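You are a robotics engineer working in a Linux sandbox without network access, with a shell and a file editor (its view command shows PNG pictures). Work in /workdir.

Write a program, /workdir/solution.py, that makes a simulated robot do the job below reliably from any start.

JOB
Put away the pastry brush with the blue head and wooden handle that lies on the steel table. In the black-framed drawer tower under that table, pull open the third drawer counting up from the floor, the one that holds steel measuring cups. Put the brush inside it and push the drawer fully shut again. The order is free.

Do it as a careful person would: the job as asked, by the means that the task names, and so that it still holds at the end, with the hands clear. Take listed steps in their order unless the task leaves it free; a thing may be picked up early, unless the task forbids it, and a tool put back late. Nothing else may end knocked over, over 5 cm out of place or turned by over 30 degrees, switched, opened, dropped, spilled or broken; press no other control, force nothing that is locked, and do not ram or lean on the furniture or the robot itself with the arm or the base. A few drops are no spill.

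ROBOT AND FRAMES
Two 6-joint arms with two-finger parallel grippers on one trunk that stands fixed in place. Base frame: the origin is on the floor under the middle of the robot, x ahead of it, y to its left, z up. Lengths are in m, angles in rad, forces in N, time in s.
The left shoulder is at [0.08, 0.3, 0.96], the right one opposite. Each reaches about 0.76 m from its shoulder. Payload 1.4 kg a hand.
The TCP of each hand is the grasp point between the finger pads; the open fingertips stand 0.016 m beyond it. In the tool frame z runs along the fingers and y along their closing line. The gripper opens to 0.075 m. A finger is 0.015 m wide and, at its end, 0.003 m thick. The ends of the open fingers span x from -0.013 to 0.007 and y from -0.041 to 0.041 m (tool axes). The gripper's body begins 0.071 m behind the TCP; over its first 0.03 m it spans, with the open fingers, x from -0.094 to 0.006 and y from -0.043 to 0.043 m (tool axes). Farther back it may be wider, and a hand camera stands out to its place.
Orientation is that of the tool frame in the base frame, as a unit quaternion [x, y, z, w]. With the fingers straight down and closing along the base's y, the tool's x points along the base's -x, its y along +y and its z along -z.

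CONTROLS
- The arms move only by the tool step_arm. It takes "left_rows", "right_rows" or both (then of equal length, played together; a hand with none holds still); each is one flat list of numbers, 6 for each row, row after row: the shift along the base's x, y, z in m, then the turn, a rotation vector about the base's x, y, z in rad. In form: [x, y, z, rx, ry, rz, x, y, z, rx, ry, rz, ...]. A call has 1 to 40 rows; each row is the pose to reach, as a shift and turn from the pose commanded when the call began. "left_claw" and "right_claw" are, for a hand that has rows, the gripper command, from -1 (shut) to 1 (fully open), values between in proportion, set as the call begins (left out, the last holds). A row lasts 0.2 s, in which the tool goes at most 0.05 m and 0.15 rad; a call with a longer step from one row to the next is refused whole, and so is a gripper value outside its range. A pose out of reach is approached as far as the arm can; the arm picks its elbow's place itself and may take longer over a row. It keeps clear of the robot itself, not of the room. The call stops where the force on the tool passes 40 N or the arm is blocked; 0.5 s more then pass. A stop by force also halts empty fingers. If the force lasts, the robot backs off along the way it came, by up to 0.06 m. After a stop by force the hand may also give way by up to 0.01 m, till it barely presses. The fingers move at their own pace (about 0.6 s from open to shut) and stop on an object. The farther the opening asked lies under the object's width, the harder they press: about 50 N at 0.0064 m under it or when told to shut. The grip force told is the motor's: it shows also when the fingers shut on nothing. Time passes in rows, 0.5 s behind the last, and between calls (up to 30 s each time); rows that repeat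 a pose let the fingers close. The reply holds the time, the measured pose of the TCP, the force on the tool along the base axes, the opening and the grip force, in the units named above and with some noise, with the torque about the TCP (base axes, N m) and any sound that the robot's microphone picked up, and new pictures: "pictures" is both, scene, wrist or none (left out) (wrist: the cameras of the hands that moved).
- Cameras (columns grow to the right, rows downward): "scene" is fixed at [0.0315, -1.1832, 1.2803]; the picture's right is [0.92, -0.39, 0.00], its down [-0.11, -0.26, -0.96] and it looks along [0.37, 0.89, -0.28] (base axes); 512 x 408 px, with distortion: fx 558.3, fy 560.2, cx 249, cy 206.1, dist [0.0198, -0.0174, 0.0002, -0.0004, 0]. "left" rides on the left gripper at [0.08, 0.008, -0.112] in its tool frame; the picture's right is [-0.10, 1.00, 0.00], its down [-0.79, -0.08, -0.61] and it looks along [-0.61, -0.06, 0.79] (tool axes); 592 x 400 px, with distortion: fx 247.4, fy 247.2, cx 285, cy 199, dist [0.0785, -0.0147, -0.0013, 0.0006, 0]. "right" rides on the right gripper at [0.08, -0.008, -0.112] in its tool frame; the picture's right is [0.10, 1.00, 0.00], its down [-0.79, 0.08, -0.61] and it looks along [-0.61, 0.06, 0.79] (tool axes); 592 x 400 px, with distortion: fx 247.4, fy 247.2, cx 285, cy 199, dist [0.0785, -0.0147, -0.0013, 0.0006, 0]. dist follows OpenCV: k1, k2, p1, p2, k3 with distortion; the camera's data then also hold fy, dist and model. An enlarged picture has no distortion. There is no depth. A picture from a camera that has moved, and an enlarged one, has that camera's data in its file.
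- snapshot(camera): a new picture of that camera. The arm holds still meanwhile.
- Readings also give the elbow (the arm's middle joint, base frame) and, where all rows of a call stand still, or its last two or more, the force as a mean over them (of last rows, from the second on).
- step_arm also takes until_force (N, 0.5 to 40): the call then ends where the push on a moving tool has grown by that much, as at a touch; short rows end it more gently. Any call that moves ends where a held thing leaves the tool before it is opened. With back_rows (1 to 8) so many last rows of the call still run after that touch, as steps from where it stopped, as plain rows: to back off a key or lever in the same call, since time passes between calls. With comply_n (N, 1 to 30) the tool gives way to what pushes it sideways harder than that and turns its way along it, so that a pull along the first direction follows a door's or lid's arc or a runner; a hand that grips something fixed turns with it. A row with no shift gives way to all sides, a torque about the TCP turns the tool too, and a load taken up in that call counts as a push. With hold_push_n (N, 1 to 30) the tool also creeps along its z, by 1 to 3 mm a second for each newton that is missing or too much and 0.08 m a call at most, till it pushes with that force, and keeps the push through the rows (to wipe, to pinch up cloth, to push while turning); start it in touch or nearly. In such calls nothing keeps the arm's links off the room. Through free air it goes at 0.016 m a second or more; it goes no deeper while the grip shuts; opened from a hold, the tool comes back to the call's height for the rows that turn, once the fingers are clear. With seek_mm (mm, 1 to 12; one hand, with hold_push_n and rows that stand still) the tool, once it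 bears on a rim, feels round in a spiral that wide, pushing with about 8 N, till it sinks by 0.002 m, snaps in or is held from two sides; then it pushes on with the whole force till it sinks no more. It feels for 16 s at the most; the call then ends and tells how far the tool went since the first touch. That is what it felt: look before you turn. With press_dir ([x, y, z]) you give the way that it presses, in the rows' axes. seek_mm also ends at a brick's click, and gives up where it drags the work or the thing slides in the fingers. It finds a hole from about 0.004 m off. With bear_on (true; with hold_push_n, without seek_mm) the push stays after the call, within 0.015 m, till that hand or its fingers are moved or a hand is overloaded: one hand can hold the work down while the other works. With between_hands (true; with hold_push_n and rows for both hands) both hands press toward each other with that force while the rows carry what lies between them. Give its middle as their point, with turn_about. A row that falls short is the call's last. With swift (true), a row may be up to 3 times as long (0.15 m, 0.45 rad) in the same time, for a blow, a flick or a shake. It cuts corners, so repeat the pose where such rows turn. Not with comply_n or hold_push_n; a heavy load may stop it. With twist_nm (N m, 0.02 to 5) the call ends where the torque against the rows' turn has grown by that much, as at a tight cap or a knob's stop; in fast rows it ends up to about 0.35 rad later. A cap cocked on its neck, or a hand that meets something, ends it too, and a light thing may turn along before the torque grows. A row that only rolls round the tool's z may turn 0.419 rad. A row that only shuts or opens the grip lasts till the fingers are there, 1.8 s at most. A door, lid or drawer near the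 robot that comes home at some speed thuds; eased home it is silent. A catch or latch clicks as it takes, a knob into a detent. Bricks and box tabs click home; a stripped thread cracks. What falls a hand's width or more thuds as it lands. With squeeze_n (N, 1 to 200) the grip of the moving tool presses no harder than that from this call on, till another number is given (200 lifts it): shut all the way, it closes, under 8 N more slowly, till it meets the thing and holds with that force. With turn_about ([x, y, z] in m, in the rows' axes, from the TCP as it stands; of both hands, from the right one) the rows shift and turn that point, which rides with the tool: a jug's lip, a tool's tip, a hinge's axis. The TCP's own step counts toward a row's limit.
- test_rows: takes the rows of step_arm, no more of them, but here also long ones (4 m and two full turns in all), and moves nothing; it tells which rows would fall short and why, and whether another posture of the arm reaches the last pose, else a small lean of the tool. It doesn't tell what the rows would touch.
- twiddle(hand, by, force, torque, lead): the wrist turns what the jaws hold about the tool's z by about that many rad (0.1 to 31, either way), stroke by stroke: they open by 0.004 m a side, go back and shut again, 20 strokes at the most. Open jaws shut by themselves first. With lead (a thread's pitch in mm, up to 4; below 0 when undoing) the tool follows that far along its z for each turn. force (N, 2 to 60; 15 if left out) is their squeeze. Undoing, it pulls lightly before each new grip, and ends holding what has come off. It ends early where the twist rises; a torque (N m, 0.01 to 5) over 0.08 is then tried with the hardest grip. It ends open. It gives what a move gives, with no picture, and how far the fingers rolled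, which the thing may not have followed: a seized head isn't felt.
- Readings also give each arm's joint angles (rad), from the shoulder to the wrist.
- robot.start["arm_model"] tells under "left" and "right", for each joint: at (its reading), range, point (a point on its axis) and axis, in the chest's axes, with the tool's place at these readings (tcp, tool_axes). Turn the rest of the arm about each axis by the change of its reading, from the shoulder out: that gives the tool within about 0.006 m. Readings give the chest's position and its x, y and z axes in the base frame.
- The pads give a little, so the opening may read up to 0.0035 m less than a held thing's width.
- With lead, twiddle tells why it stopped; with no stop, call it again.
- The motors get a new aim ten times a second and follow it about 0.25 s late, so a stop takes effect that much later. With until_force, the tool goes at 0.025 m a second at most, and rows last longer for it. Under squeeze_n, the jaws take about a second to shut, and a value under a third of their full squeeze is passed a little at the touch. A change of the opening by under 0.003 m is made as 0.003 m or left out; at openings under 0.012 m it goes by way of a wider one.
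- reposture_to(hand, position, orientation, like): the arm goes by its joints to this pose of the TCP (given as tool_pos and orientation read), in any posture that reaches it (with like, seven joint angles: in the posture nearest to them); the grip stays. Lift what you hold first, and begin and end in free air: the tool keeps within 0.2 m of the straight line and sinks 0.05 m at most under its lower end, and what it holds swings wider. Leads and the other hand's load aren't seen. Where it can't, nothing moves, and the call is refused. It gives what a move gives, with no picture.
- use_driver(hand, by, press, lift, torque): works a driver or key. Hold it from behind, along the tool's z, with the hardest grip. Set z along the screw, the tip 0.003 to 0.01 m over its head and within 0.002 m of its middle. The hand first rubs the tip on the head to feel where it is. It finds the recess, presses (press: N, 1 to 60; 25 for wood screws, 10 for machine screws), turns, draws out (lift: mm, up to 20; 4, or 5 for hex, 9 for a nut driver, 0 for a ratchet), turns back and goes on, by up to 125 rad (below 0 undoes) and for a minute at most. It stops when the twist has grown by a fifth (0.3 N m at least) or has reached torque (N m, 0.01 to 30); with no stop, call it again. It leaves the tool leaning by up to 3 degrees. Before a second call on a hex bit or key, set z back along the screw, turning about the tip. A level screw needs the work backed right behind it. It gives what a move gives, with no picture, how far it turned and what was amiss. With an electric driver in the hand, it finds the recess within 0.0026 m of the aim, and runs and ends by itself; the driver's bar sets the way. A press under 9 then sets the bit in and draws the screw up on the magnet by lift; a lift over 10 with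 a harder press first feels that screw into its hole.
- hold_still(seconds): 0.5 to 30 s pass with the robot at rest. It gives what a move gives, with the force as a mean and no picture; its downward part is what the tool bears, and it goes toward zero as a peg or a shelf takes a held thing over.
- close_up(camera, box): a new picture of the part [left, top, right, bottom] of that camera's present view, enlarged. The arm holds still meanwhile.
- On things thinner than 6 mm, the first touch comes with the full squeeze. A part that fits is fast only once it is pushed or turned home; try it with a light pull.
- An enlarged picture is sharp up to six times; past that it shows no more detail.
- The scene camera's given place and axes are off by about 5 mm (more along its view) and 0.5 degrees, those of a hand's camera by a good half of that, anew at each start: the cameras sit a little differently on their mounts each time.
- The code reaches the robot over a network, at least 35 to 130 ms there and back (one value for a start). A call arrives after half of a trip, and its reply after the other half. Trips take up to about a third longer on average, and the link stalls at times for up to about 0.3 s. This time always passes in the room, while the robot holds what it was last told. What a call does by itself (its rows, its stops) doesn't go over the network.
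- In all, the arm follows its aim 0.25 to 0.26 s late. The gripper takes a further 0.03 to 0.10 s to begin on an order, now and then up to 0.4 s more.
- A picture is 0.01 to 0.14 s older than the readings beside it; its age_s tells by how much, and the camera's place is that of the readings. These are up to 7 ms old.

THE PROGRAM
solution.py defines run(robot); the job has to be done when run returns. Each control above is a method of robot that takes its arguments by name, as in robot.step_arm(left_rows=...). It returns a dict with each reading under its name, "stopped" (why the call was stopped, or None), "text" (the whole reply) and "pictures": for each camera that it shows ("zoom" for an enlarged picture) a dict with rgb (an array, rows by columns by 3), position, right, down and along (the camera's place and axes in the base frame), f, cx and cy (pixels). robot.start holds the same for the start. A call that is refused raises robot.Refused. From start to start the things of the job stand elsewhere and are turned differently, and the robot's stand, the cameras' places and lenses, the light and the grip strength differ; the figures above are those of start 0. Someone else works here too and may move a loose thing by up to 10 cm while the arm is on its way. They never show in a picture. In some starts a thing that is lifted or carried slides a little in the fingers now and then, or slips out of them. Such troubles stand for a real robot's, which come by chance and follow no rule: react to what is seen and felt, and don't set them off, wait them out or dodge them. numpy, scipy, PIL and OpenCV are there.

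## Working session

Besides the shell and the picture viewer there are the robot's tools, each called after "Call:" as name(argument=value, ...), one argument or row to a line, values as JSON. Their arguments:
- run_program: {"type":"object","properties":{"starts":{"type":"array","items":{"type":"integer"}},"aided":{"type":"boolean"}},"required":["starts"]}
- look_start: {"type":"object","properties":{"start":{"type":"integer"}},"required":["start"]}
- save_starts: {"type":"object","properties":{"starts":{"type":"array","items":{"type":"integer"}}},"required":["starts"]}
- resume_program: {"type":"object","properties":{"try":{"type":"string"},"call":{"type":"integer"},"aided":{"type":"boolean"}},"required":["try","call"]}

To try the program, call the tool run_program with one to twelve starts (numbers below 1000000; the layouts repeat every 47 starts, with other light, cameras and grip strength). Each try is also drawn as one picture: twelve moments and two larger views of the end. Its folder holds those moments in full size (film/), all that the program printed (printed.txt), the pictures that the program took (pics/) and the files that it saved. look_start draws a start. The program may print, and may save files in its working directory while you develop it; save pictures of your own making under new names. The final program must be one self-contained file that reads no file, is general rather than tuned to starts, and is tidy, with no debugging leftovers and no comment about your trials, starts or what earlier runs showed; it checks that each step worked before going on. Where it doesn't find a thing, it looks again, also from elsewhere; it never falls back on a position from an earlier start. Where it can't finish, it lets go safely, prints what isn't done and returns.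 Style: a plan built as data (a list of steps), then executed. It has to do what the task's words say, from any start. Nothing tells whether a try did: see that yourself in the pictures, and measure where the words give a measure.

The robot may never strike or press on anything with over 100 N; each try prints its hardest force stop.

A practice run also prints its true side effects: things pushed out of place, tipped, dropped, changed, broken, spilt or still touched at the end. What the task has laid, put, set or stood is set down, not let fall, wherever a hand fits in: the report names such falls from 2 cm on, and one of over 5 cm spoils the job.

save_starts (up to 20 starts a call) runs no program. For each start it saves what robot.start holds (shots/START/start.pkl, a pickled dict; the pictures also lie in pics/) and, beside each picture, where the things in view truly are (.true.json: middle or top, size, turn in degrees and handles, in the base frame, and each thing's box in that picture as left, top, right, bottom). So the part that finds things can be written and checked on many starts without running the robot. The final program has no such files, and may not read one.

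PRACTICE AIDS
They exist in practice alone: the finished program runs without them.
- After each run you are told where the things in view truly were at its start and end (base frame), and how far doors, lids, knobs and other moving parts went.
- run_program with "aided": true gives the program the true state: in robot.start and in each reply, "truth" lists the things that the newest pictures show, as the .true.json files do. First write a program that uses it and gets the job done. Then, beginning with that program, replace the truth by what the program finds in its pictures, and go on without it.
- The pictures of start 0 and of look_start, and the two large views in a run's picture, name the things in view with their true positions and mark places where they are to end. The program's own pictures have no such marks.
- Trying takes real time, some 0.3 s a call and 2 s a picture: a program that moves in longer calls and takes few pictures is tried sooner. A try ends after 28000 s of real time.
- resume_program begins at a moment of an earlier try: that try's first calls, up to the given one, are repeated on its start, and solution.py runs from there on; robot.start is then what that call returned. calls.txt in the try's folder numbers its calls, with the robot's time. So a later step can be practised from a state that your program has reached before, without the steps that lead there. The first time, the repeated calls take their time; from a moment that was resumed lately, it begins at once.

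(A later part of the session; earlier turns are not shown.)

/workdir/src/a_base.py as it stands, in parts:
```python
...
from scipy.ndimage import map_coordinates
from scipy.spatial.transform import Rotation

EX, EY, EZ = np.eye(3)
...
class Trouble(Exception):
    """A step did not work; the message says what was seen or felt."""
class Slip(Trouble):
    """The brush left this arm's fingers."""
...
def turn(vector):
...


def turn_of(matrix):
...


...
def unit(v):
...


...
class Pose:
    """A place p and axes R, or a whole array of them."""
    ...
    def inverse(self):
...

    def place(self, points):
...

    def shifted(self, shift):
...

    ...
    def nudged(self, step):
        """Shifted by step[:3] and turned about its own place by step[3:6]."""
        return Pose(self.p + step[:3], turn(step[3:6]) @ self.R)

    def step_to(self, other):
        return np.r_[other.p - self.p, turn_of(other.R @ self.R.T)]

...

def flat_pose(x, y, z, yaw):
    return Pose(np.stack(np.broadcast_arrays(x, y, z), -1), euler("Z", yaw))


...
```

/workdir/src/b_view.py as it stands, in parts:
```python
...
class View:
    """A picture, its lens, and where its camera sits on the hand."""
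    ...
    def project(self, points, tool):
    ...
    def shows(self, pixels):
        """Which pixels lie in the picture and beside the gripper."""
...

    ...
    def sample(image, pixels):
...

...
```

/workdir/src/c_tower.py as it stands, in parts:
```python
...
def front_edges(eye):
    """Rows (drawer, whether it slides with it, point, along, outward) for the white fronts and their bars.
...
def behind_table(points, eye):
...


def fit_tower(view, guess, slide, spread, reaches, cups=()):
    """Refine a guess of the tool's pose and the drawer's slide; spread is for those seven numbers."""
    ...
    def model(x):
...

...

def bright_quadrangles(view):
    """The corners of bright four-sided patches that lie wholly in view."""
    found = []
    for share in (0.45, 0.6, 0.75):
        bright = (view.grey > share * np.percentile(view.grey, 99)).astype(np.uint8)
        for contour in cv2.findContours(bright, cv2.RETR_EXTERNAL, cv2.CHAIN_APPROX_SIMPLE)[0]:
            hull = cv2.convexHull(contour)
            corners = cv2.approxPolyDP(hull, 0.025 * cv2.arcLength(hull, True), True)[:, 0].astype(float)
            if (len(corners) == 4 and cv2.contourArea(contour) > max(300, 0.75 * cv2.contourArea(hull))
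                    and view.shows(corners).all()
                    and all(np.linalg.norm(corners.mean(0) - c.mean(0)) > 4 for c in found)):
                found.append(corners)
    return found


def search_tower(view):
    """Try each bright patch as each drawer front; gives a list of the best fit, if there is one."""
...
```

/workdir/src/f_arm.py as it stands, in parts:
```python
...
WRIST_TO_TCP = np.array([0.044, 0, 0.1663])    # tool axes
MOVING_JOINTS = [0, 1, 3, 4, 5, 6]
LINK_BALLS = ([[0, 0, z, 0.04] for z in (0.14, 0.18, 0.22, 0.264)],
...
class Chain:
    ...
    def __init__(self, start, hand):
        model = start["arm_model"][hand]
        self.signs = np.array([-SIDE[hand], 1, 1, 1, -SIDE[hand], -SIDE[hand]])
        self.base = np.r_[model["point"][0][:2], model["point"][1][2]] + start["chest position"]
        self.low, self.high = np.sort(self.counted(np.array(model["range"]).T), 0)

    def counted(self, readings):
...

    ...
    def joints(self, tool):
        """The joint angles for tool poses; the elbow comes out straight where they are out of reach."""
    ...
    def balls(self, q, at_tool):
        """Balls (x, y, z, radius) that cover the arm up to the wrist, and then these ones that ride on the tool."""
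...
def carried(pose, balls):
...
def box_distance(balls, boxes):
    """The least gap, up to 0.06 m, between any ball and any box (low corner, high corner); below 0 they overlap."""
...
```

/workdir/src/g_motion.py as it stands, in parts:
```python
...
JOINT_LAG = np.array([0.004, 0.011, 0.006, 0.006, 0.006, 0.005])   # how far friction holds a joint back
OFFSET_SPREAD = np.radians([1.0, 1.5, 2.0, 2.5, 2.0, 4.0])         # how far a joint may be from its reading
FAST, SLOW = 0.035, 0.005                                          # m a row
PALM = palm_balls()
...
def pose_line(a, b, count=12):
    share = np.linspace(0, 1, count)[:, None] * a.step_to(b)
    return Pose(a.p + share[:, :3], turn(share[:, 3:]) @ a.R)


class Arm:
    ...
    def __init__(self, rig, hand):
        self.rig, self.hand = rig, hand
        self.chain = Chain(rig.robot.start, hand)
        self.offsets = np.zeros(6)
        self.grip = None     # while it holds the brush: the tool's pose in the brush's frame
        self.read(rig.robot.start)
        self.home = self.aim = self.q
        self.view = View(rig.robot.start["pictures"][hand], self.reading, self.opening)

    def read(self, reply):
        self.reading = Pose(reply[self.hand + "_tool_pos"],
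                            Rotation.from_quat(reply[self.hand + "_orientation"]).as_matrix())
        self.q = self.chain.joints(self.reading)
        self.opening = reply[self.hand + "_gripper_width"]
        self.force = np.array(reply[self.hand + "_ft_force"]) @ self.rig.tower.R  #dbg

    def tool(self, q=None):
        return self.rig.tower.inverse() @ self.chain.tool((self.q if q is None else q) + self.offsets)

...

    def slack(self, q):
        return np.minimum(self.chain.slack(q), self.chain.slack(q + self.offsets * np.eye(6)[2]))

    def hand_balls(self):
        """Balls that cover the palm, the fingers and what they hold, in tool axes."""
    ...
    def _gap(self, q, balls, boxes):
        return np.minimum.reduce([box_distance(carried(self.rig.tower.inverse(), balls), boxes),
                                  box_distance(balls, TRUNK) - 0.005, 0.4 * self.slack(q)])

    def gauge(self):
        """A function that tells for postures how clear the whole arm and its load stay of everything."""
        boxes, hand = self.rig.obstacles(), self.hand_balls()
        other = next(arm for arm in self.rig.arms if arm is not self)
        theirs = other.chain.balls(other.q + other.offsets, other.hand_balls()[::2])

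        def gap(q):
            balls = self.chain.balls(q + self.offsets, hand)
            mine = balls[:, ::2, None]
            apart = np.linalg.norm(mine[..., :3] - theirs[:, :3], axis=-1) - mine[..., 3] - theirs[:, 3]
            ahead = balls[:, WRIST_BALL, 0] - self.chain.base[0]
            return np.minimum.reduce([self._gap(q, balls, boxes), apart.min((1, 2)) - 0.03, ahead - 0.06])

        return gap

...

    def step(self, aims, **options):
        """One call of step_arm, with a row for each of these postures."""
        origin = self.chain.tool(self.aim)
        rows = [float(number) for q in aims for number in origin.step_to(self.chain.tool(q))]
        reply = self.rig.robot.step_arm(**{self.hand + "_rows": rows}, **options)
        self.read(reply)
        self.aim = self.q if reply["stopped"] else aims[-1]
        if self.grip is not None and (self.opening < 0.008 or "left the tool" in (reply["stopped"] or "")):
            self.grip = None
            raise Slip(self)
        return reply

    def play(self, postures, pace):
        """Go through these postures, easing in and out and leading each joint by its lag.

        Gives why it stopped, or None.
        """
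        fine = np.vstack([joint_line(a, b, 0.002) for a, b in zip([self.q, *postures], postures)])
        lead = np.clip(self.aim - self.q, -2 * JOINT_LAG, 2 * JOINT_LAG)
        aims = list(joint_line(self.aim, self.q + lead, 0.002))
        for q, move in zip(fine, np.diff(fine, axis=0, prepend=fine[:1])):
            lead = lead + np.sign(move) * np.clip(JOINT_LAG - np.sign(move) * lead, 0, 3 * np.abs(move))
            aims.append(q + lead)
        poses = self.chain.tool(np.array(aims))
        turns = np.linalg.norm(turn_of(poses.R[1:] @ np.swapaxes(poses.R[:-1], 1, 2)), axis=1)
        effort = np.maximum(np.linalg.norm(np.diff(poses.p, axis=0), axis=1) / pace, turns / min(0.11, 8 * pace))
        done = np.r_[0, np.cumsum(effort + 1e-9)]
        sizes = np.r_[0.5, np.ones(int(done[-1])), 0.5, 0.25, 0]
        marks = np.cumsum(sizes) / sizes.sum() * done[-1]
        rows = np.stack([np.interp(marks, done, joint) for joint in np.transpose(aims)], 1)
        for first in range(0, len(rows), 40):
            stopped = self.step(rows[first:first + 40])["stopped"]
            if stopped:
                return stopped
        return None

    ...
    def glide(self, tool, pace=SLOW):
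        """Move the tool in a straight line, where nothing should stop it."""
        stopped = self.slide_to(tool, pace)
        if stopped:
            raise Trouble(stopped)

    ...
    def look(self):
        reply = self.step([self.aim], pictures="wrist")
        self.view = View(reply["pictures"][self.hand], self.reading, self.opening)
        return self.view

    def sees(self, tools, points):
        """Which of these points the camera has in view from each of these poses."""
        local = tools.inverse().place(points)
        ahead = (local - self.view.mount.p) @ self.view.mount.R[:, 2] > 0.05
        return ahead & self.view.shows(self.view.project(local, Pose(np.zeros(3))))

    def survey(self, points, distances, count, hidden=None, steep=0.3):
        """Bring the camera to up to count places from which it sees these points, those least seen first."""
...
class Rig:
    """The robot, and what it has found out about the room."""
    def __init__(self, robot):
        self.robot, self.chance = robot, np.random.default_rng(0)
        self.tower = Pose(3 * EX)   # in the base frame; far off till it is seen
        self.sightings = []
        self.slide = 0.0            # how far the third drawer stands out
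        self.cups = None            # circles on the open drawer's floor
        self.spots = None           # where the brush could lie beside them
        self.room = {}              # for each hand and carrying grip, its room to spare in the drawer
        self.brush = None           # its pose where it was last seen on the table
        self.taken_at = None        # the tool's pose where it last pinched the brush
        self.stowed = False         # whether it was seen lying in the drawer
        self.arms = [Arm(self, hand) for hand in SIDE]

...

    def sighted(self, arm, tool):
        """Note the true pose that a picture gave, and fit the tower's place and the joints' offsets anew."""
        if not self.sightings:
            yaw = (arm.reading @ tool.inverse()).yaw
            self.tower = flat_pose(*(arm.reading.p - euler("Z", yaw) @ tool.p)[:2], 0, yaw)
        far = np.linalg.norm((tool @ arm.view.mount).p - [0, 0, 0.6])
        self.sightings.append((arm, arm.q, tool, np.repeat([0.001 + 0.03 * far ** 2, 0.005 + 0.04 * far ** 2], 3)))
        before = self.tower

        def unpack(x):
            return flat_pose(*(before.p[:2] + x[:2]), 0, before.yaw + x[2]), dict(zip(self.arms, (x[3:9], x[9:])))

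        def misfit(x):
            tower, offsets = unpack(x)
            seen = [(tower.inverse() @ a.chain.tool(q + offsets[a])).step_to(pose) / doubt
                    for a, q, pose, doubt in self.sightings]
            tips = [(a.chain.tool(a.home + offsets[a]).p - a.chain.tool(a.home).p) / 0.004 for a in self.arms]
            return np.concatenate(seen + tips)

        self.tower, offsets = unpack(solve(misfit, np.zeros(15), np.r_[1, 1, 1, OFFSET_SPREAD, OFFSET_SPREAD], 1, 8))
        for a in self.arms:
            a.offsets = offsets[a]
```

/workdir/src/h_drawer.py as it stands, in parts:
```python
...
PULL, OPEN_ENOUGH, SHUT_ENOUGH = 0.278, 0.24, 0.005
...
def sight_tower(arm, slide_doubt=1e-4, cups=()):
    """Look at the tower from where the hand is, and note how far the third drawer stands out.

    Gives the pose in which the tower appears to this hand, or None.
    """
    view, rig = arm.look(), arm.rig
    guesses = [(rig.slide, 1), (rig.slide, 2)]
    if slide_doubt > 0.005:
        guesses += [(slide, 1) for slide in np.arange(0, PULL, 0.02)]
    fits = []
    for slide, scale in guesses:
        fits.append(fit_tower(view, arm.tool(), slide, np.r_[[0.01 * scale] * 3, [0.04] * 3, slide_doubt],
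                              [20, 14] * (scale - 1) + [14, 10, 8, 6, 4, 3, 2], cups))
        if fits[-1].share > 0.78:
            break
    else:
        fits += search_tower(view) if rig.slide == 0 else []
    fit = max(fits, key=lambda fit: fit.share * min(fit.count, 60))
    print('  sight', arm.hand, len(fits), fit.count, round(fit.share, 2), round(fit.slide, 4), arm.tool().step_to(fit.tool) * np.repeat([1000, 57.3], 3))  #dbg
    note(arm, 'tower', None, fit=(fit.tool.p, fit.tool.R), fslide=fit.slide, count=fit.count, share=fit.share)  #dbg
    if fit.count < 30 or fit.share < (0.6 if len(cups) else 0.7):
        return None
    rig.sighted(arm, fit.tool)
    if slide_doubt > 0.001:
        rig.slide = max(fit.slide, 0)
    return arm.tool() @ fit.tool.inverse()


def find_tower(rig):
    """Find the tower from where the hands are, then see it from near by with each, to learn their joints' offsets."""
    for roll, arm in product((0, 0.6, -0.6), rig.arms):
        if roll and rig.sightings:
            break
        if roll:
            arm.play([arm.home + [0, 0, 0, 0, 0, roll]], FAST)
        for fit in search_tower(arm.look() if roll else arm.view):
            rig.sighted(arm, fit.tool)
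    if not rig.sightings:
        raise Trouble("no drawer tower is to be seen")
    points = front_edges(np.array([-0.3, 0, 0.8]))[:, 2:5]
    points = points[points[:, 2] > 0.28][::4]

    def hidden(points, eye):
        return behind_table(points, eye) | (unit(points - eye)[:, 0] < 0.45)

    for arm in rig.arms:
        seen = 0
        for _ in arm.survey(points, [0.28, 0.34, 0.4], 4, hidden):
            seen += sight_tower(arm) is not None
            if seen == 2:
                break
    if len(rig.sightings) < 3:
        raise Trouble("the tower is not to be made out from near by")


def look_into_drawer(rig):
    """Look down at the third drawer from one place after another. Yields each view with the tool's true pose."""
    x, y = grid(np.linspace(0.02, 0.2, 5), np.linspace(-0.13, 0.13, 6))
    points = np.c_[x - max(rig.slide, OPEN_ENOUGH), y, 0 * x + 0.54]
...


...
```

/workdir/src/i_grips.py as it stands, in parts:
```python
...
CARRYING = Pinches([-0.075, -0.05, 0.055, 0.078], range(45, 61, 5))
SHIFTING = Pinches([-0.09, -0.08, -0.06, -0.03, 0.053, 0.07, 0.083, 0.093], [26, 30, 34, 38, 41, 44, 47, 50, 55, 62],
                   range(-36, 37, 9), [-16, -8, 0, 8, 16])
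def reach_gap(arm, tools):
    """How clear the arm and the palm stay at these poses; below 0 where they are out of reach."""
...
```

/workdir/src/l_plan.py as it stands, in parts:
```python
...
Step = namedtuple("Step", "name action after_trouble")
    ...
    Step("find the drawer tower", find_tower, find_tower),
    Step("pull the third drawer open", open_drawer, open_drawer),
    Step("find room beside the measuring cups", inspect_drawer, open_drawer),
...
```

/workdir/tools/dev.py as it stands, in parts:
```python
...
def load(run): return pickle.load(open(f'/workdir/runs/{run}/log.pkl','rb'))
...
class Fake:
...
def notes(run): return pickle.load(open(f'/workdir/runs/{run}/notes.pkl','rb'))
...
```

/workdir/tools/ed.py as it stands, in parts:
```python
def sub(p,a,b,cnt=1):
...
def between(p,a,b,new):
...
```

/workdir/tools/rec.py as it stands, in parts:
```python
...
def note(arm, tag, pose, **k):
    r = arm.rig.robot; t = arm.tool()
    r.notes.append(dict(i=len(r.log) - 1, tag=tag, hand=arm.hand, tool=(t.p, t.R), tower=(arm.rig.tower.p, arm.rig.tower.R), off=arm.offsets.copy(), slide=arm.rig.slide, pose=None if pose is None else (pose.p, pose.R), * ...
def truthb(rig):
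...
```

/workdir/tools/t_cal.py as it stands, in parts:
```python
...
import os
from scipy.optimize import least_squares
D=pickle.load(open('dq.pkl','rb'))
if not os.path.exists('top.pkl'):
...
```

```bash
cd /workdir/tools; cat > e1.py <<'EOF'
from ed import *
# geometry: step_to for arrays of poses
sub('a_base.py', "        return np.r_[other.p - self.p, turn_of(other.R @ self.R.T)]",
 "        return np.concatenate([other.p - self.p, turn_of(other.R @ np.swapaxes(self.R, -1, -2))], -1)")
sub('a_base.py', '''        """Shifted by step[:3] and turned about its own place by step[3:6]."""
        return Pose(self.p + step[:3], turn(step[3:6]) @ self.R)''', '''        """Shifted by the first three numbers of step, and turned about its own place by the next three."""
        return Pose(self.p + step[..., :3], turn(step[..., 3:6]) @ self.R)''')
sub('a_base.py', "from scipy.spatial", "from scipy.optimize import least_squares\nfrom scipy.spatial")
# wide search
sub('c_tower.py', "def bright_quadrangles(view):", '''def rough_poses(view, guess, chance):
    """Of many tool poses scattered widely round a guess, those that best lay the fronts on white and the frame on black."""
    eye = (guess @ view.mount).p
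    rows = front_edges(eye)
    rows = rows[(rows[:, 2] > -0.01) & ~behind_table(rows[:, 2:5], eye)][::2]
    tools = guess.nudged(chance.normal(size=(2500, 6)) * np.repeat([0.018, 0.09], 3))
    inside, outside = (view.project(tools.inverse().place(rows[:, 2:5] + away * rows[:, 8:]), AT_TOOL)
                       for away in (-0.012, 0.012))
    contrast = (view.sample(view.grey, inside) - view.sample(view.grey, outside)) / np.percentile(view.grey, 97)
    scores = np.sum(np.clip(contrast, -0.4, 0.4) * view.shows(inside) * view.shows(outside), 1)
    return [tools[k] for k in np.argsort(-scores)[:4]]


def bright_quadrangles(view):''')
sub('c_tower.py', "AT_TOOL", "ORIGIN")
sub('a_base.py', "def flat_pose(", "ORIGIN = Pose(np.zeros(3))\n\n\ndef flat_pose(")
sub('b_view.py', "Pose(np.zeros(3))", "ORIGIN")
sub('g_motion.py', "Pose(np.zeros(3))", "ORIGIN")
sub('h_drawer.py', "Pose(np.zeros(3))", "ORIGIN", 5)
between('h_drawer.py', "    guesses = [(rig.slide, 1), (rig.slide, 2)]", "    fit = max(fits", '''
    def guesses():
        yield arm.tool(), rig.slide, 1
        yield arm.tool(), rig.slide, 2
        if slide_doubt > 0.005:
            yield from ((arm.tool(), slide, 1) for slide in np.arange(0, PULL, 0.02))
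        if rig.slide < 0.05:
            yield from ((tool, rig.slide, 2) for tool in rough_poses(view, arm.tool(), rig.chance))

    fits = []
    for tool, slide, scale in guesses():
        fits.append(fit_tower(view, tool, slide, np.r_[[0.01 * scale] * 3, [0.04] * 3, slide_doubt],
                              [20, 14] * (scale - 1) + [14, 10, 8, 6, 4, 3, 2], cups))
        if fits[-1].share > 0.78:
            break
''')
between('h_drawer.py', "def find_tower(rig):", "def look_into_drawer", '''def find_tower(rig):
    """Find the tower from where the hands are, then see it from near by with each, to learn how its readings err."""
    for roll in (0, 0.6, -0.6):
        if any(arm.sightings for arm in rig.arms):
            break
        for arm in rig.arms:
            if roll:
                arm.play([arm.home + [0, 0, 0, 0, 0, roll]], FAST)
            for fit in search_tower(arm.look() if roll else arm.view):
                rig.sighted(arm, fit.tool)
    if not any(arm.sightings for arm in rig.arms):
        raise Trouble("no drawer tower is to be seen")
    points = front_edges(np.array([-0.3, 0, 0.8]))[:, 2:5]
    points = points[points[:, 2] > 0.28][::4]

    def hidden(points, eye):
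        return behind_table(points, eye) | (unit(points - eye)[:, 0] < 0.45)

    for arm in rig.arms:
        seen = 0
        for _ in arm.survey(points, [0.28, 0.34, 0.4], 5, hidden):
            seen += sight_tower(arm, 0.01 if rig.slide else 0.0001) is not None
            if seen == 2:
                break
        if not seen:
            raise Trouble(f"the {arm.hand} hand does not make out the tower from near by")


''')
sub('l_plan.py', 'Step("pull the third drawer open", open_drawer, open_drawer)', 'Step("pull the third drawer open", open_drawer, find_tower)')
# calibration model
sub('g_motion.py', '''OFFSET_SPREAD = np.radians([1.0, 1.5, 2.0, 2.5, 2.0, 4.0])         # how far a joint may be from its reading
''', '''ERROR_SPREAD = np.r_[np.radians([0.8, 1, 1.2, 3, 1.8, 3]), [0.004] * 3]   # of each joint, and of the TCP at home
''')
sub('g_motion.py', '''    share = np.linspace(0, 1, count)[:, None] * a.step_to(b)
    return Pose(a.p + share[:, :3], turn(share[:, 3:]) @ a.R)
''', '''    return a.nudged(np.linspace(0, 1, count)[:, None] * a.step_to(b))
''')
sub('g_motion.py', '''        self.offsets = np.zeros(6)
        self.grip = None     # while it holds the brush: the tool's pose in the brush's frame
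''', '''        self.offsets = np.zeros(6)   # how far the joints truly are from their readings
        self.drift = np.zeros(3)     # how far the whole arm truly is from where those joints would put it
        self.sightings = []          # postures, each with the tool's true pose
        self.grip = None             # while it holds the brush: the tool's pose in the brush's frame
''')
between('g_motion.py', "    def tool(self, q=None):", "    def slack(self, q):", '''    def assume(self, errors):
        """Take these as the joints' offsets and the TCP's error at home, where the readings place it best."""
        self.offsets = errors[:6]
        self.drift = errors[6:] + self.chain.tool(self.home).p - self.chain.tool(self.home + self.offsets).p

    def misfits(self):
        """How far the sightings are from what the readings give, in units of their doubt."""
        if not self.sightings:
            return []
        q, places, axes = map(np.array, zip(*self.sightings))
        far = np.linalg.norm((Pose(places, axes) @ self.view.mount).p - [0, 0, 0.6], axis=1)
        doubt = np.repeat(np.c_[0.001 + 0.03 * far ** 2, 0.005 + 0.04 * far ** 2], 3, 1)
        return (self.tool(q).step_to(Pose(places, axes)) / doubt).ravel()

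    def frame(self):
        """The pose of this arm's base frame."""
        return self.rig.tower.inverse() @ Pose(self.drift)

    def tool(self, q=None):
        return self.frame() @ self.chain.tool((self.q if q is None else q) + self.offsets)

    def base(self):
        return (self.frame() @ Pose(self.chain.base)).p

    def posture(self, tool):
        return self.chain.joints(self.frame().inverse() @ tool) - self.offsets

    def raised(self, tool, height):
        """The pose lifted: straight up, or toward the shoulder too where the elbow or the wrist is near its limit."""
        slants = np.interp(self.posture(tool)[2], [0.8, 1.3], [0.45, 0]) + np.linspace(0, 0.8, 9)
        poses = tool.shifted(height * (EZ + np.outer(slants, unit((self.base() - tool.p) * [1, 1, 0]))))
        enough = min(0.03, 0.7 * self.slack(self.posture(tool)))
        return poses[np.argmax(np.minimum(self.slack(self.posture(poses)), enough))]

''')
sub('g_motion.py', "box_distance(carried(self.rig.tower.inverse(), balls), boxes),", "box_distance(carried(self.frame(), balls), boxes),")
sub('g_motion.py', "        theirs = other.chain.balls(other.q + other.offsets, other.hand_balls()[::2])\n",
 "        theirs = carried(Pose(other.drift - self.drift),\n                         other.chain.balls(other.q + other.offsets, other.hand_balls()[::2]))\n")
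between('g_motion.py', "    def step(self, aims, **options):", "    def play(", '''    def step(self, aims, **options):
        """One call of step_arm, with a row for each of these postures. Gives why it stopped, or None."""
        rows = self.chain.tool(self.aim).step_to(self.chain.tool(np.array(aims)))
        reply = self.rig.robot.step_arm(**{self.hand + "_rows": rows.ravel().tolist()}, **options)
        self.read(reply)
        stopped = reply["stopped"]
        if "out of reach" in reply["text"]:
            stopped = f"the {self.hand} arm came to the end of its reach"
        self.aim = self.q if stopped else aims[-1]
        if self.grip is not None and (self.opening < 0.008 or "left the tool" in (reply["stopped"] or "")):
            self.grip = None
            raise Slip(self)
        return stopped

''')
sub('g_motion.py', '''        self.view = View(rig.robot.start["pictures"][hand], self.reading, self.opening)
''', '')
sub('g_motion.py', '''        self.opening = reply[self.hand + "_gripper_width"]
''', '''        self.opening = reply[self.hand + "_gripper_width"]
        if self.hand in (reply.get("pictures") or {}):
            self.view = View(reply["pictures"][self.hand], self.reading, self.opening)
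''')
sub('g_motion.py', '''        reply = self.step([self.aim], pictures="wrist")
        self.view = View(reply["pictures"][self.hand], self.reading, self.opening)
''', '''        self.step([self.aim], pictures="wrist")
''')
sub('g_motion.py', '''            stopped = self.step(rows[first:first + 40])["stopped"]
''', '''            stopped = self.step(rows[first:first + 40])
''')
sub('g_motion.py', '''        poses = self.chain.tool(np.array(aims))
''', '''        aims = np.clip(aims, self.chain.low, self.chain.high)
        poses = self.chain.tool(aims)
''')
sub('g_motion.py', "np.transpose(aims)", "aims.T")
sub('g_motion.py', "        self.sightings = []\n        self.slide", "        self.slide")
between('g_motion.py', "    def sighted(self, arm, tool):", None, '''    def sighted(self, arm, tool):
        """Note the true pose that a picture gave, and fit the tower's place and the arms' errors anew."""
        arm.sightings.append((arm.q, tool.p, tool.R))
        seen = arm.reading @ tool.inverse()

        def misfit(x):
            self.tower = flat_pose(*(seen.p[:2] + x[:2]), 0, seen.yaw + x[2])
            for each, errors in zip(self.arms, np.split(x[3:], 2)):
                each.assume(errors)
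            return np.concatenate([x[3:] / np.tile(ERROR_SPREAD, 2), *(each.misfits() for each in self.arms)])

        misfit(least_squares(misfit, np.zeros(21), loss="soft_l1", f_scale=2.5, x_scale=0.01, max_nfev=12).x)
''')
sub('f_arm.py', '''        self.low, self.high = np.sort(self.counted(np.array(model["range"]).T), 0)
''', '''        self.low, self.high = np.sort(self.counted(np.array(model["range"]).T), 0) + [[0.012], [-0.012]]
        self.low[2] = NEARLY_STRAIGHT
''')
sub('f_arm.py', "MOVING_JOINTS =", "NEARLY_STRAIGHT = 0.37                         # the elbow's angle beyond which the arm is hard to steer\nMOVING_JOINTS =")
EOF
python e1.py; sed -i 's/off=arm.offsets.copy(),/off=arm.offsets.copy(), drift=arm.drift.copy(),/' rec.py; ./build.sh; grep -n "sightings\|rig.tower" ../src/*.py | cut -c1-150
```

```text
1677 solution.py
../src/g_motion.py:28:        self.sightings = []          # postures, each with the tool's true pose
../src/g_motion.py:40:        self.force = np.array(reply[self.hand + "_ft_force"]) @ self.rig.tower.R  #dbg
../src/g_motion.py:48:        """How far the sightings are from what the readings give, in units of their doubt."""
../src/g_motion.py:49:        if not self.sightings:
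../src/g_motion.py:51:        q, places, axes = map(np.array, zip(*self.sightings))
../src/g_motion.py:58:        return self.rig.tower.inverse() @ Pose(self.drift)
../src/g_motion.py:246:        heading = self.posture(Pose(middle, euler("Y", np.pi)))[0] - self.rig.tower.yaw
../src/g_motion.py:298:        arm.sightings.append((arm.q, tool.p, tool.R))
../src/h_drawer.py:101:        if any(arm.sightings for arm in rig.arms):
../src/h_drawer.py:108:    if not any(arm.sightings for arm in rig.arms):
```

```bash
cd /workdir/tools; cat > q.py <<'EOF'
from dev import *
L=load('020_start53'); rig=Rig(Fake(L[0][2])); t0=time.time()
for a in rig.arms:
    for f in search_tower(a.view): t0=time.time(); rig.sighted(a,f.tool); print(time.time()-t0, rig.tower.p, np.degrees(a.offsets), a.drift)
for n in notes('020_start53'):
    if n['tag']=='tower':
        a=rig.arms[n['hand']=='right']; a.read(L[n['i']][2]); t0=time.time(); rig.sighted(a,Pose(*n['fit'])); print('%.2f'%(time.time()-t0), rig.tower.p, np.degrees(a.offsets), a.drift)
rig.slide=0.26; ch=np.random.default_rng(1); bad=[];n=0
for it in range(300):
    B=flat_pose(ch.uniform(-0.08,0.12),ch.uniform(-0.26,0),0.9,ch.uniform(0,6.28))
    for a in rig.arms:
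        for P,lim in ((CARRYING,0.008),(SHIFTING,0.004)):
            g=reach_gap(a,B@P.tools); ks=np.flatnonzero(g>lim)
            if len(ks):
                k=ch.choice(ks); t=B@P.tools[k]; n+=1
                s=[a.slack(a.posture(a.raised(t,h))) for h in (0,0.016,0.032,0.06,0.085)]
                sl=[np.linalg.norm((a.raised(t,h).p-t.p)[:2])/h for h in (0.016,0.032,0.06,0.085)]
                bad.append(np.r_[s,sl])
bad=np.array(bad); print(n,np.percentile(bad,[0,2,10,50,90,98,100],axis=0))
EOF
python q.py
```

```text
0.2813131809234619 [0.618 0.038 0.   ] [-0.     0.32   0.462  3.089  0.09   0.026] [0.016 0.    0.001]
0.38051438331604004 [0.625 0.036 0.   ] [ 0.072  0.01   0.014  0.087 -1.293 -1.023] [ 0.    -0.003  0.   ]
0.49 [0.623 0.033 0.   ] [ 0.204  0.227  0.469  3.884  0.326 -0.182] [ 0.02  -0.    -0.002]
0.59 [0.623 0.033 0.   ] [ 0.171  0.248  0.431  4.027  0.358 -0.01 ] [ 0.02  -0.    -0.002]
0.38 [0.625 0.036 0.   ] [-0.027  0.249  0.235 -0.289 -1.145 -2.281] [-0.    -0.001  0.003]
0.43 [0.625 0.037 0.   ] [-0.07   0.244  0.517 -0.091 -1.503 -2.877] [ 0.002 -0.002  0.003]
0.49 [0.623 0.033 0.   ] [ 0.6    0.658  0.552  3.305  0.595 -0.088] [0.019 0.001 0.   ]
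0.60 [0.622 0.034 0.   ] [ 0.61   0.774  0.503  3.277  0.43  -0.164] [ 0.019 -0.     0.001]
697 [[0.01  0.012 0.011 0.011 0.008 0.    0.    0.    0.   ]
 [0.012 0.016 0.018 0.017 0.015 0.    0.    0.    0.   ]
 [0.02  0.024 0.026 0.027 0.026 0.    0.    0.    0.   ]
 [0.081 0.08  0.075 0.063 0.052 0.3   0.3   0.302 0.304]
 [0.321 0.301 0.283 0.245 0.212 0.45  0.45  0.45  0.45 ]
 [0.516 0.5   0.48  0.438 0.395 0.45  0.45  0.45  0.55 ]
 [0.692 0.673 0.677 0.666 0.621 0.45  0.45  0.65  0.915]]
```

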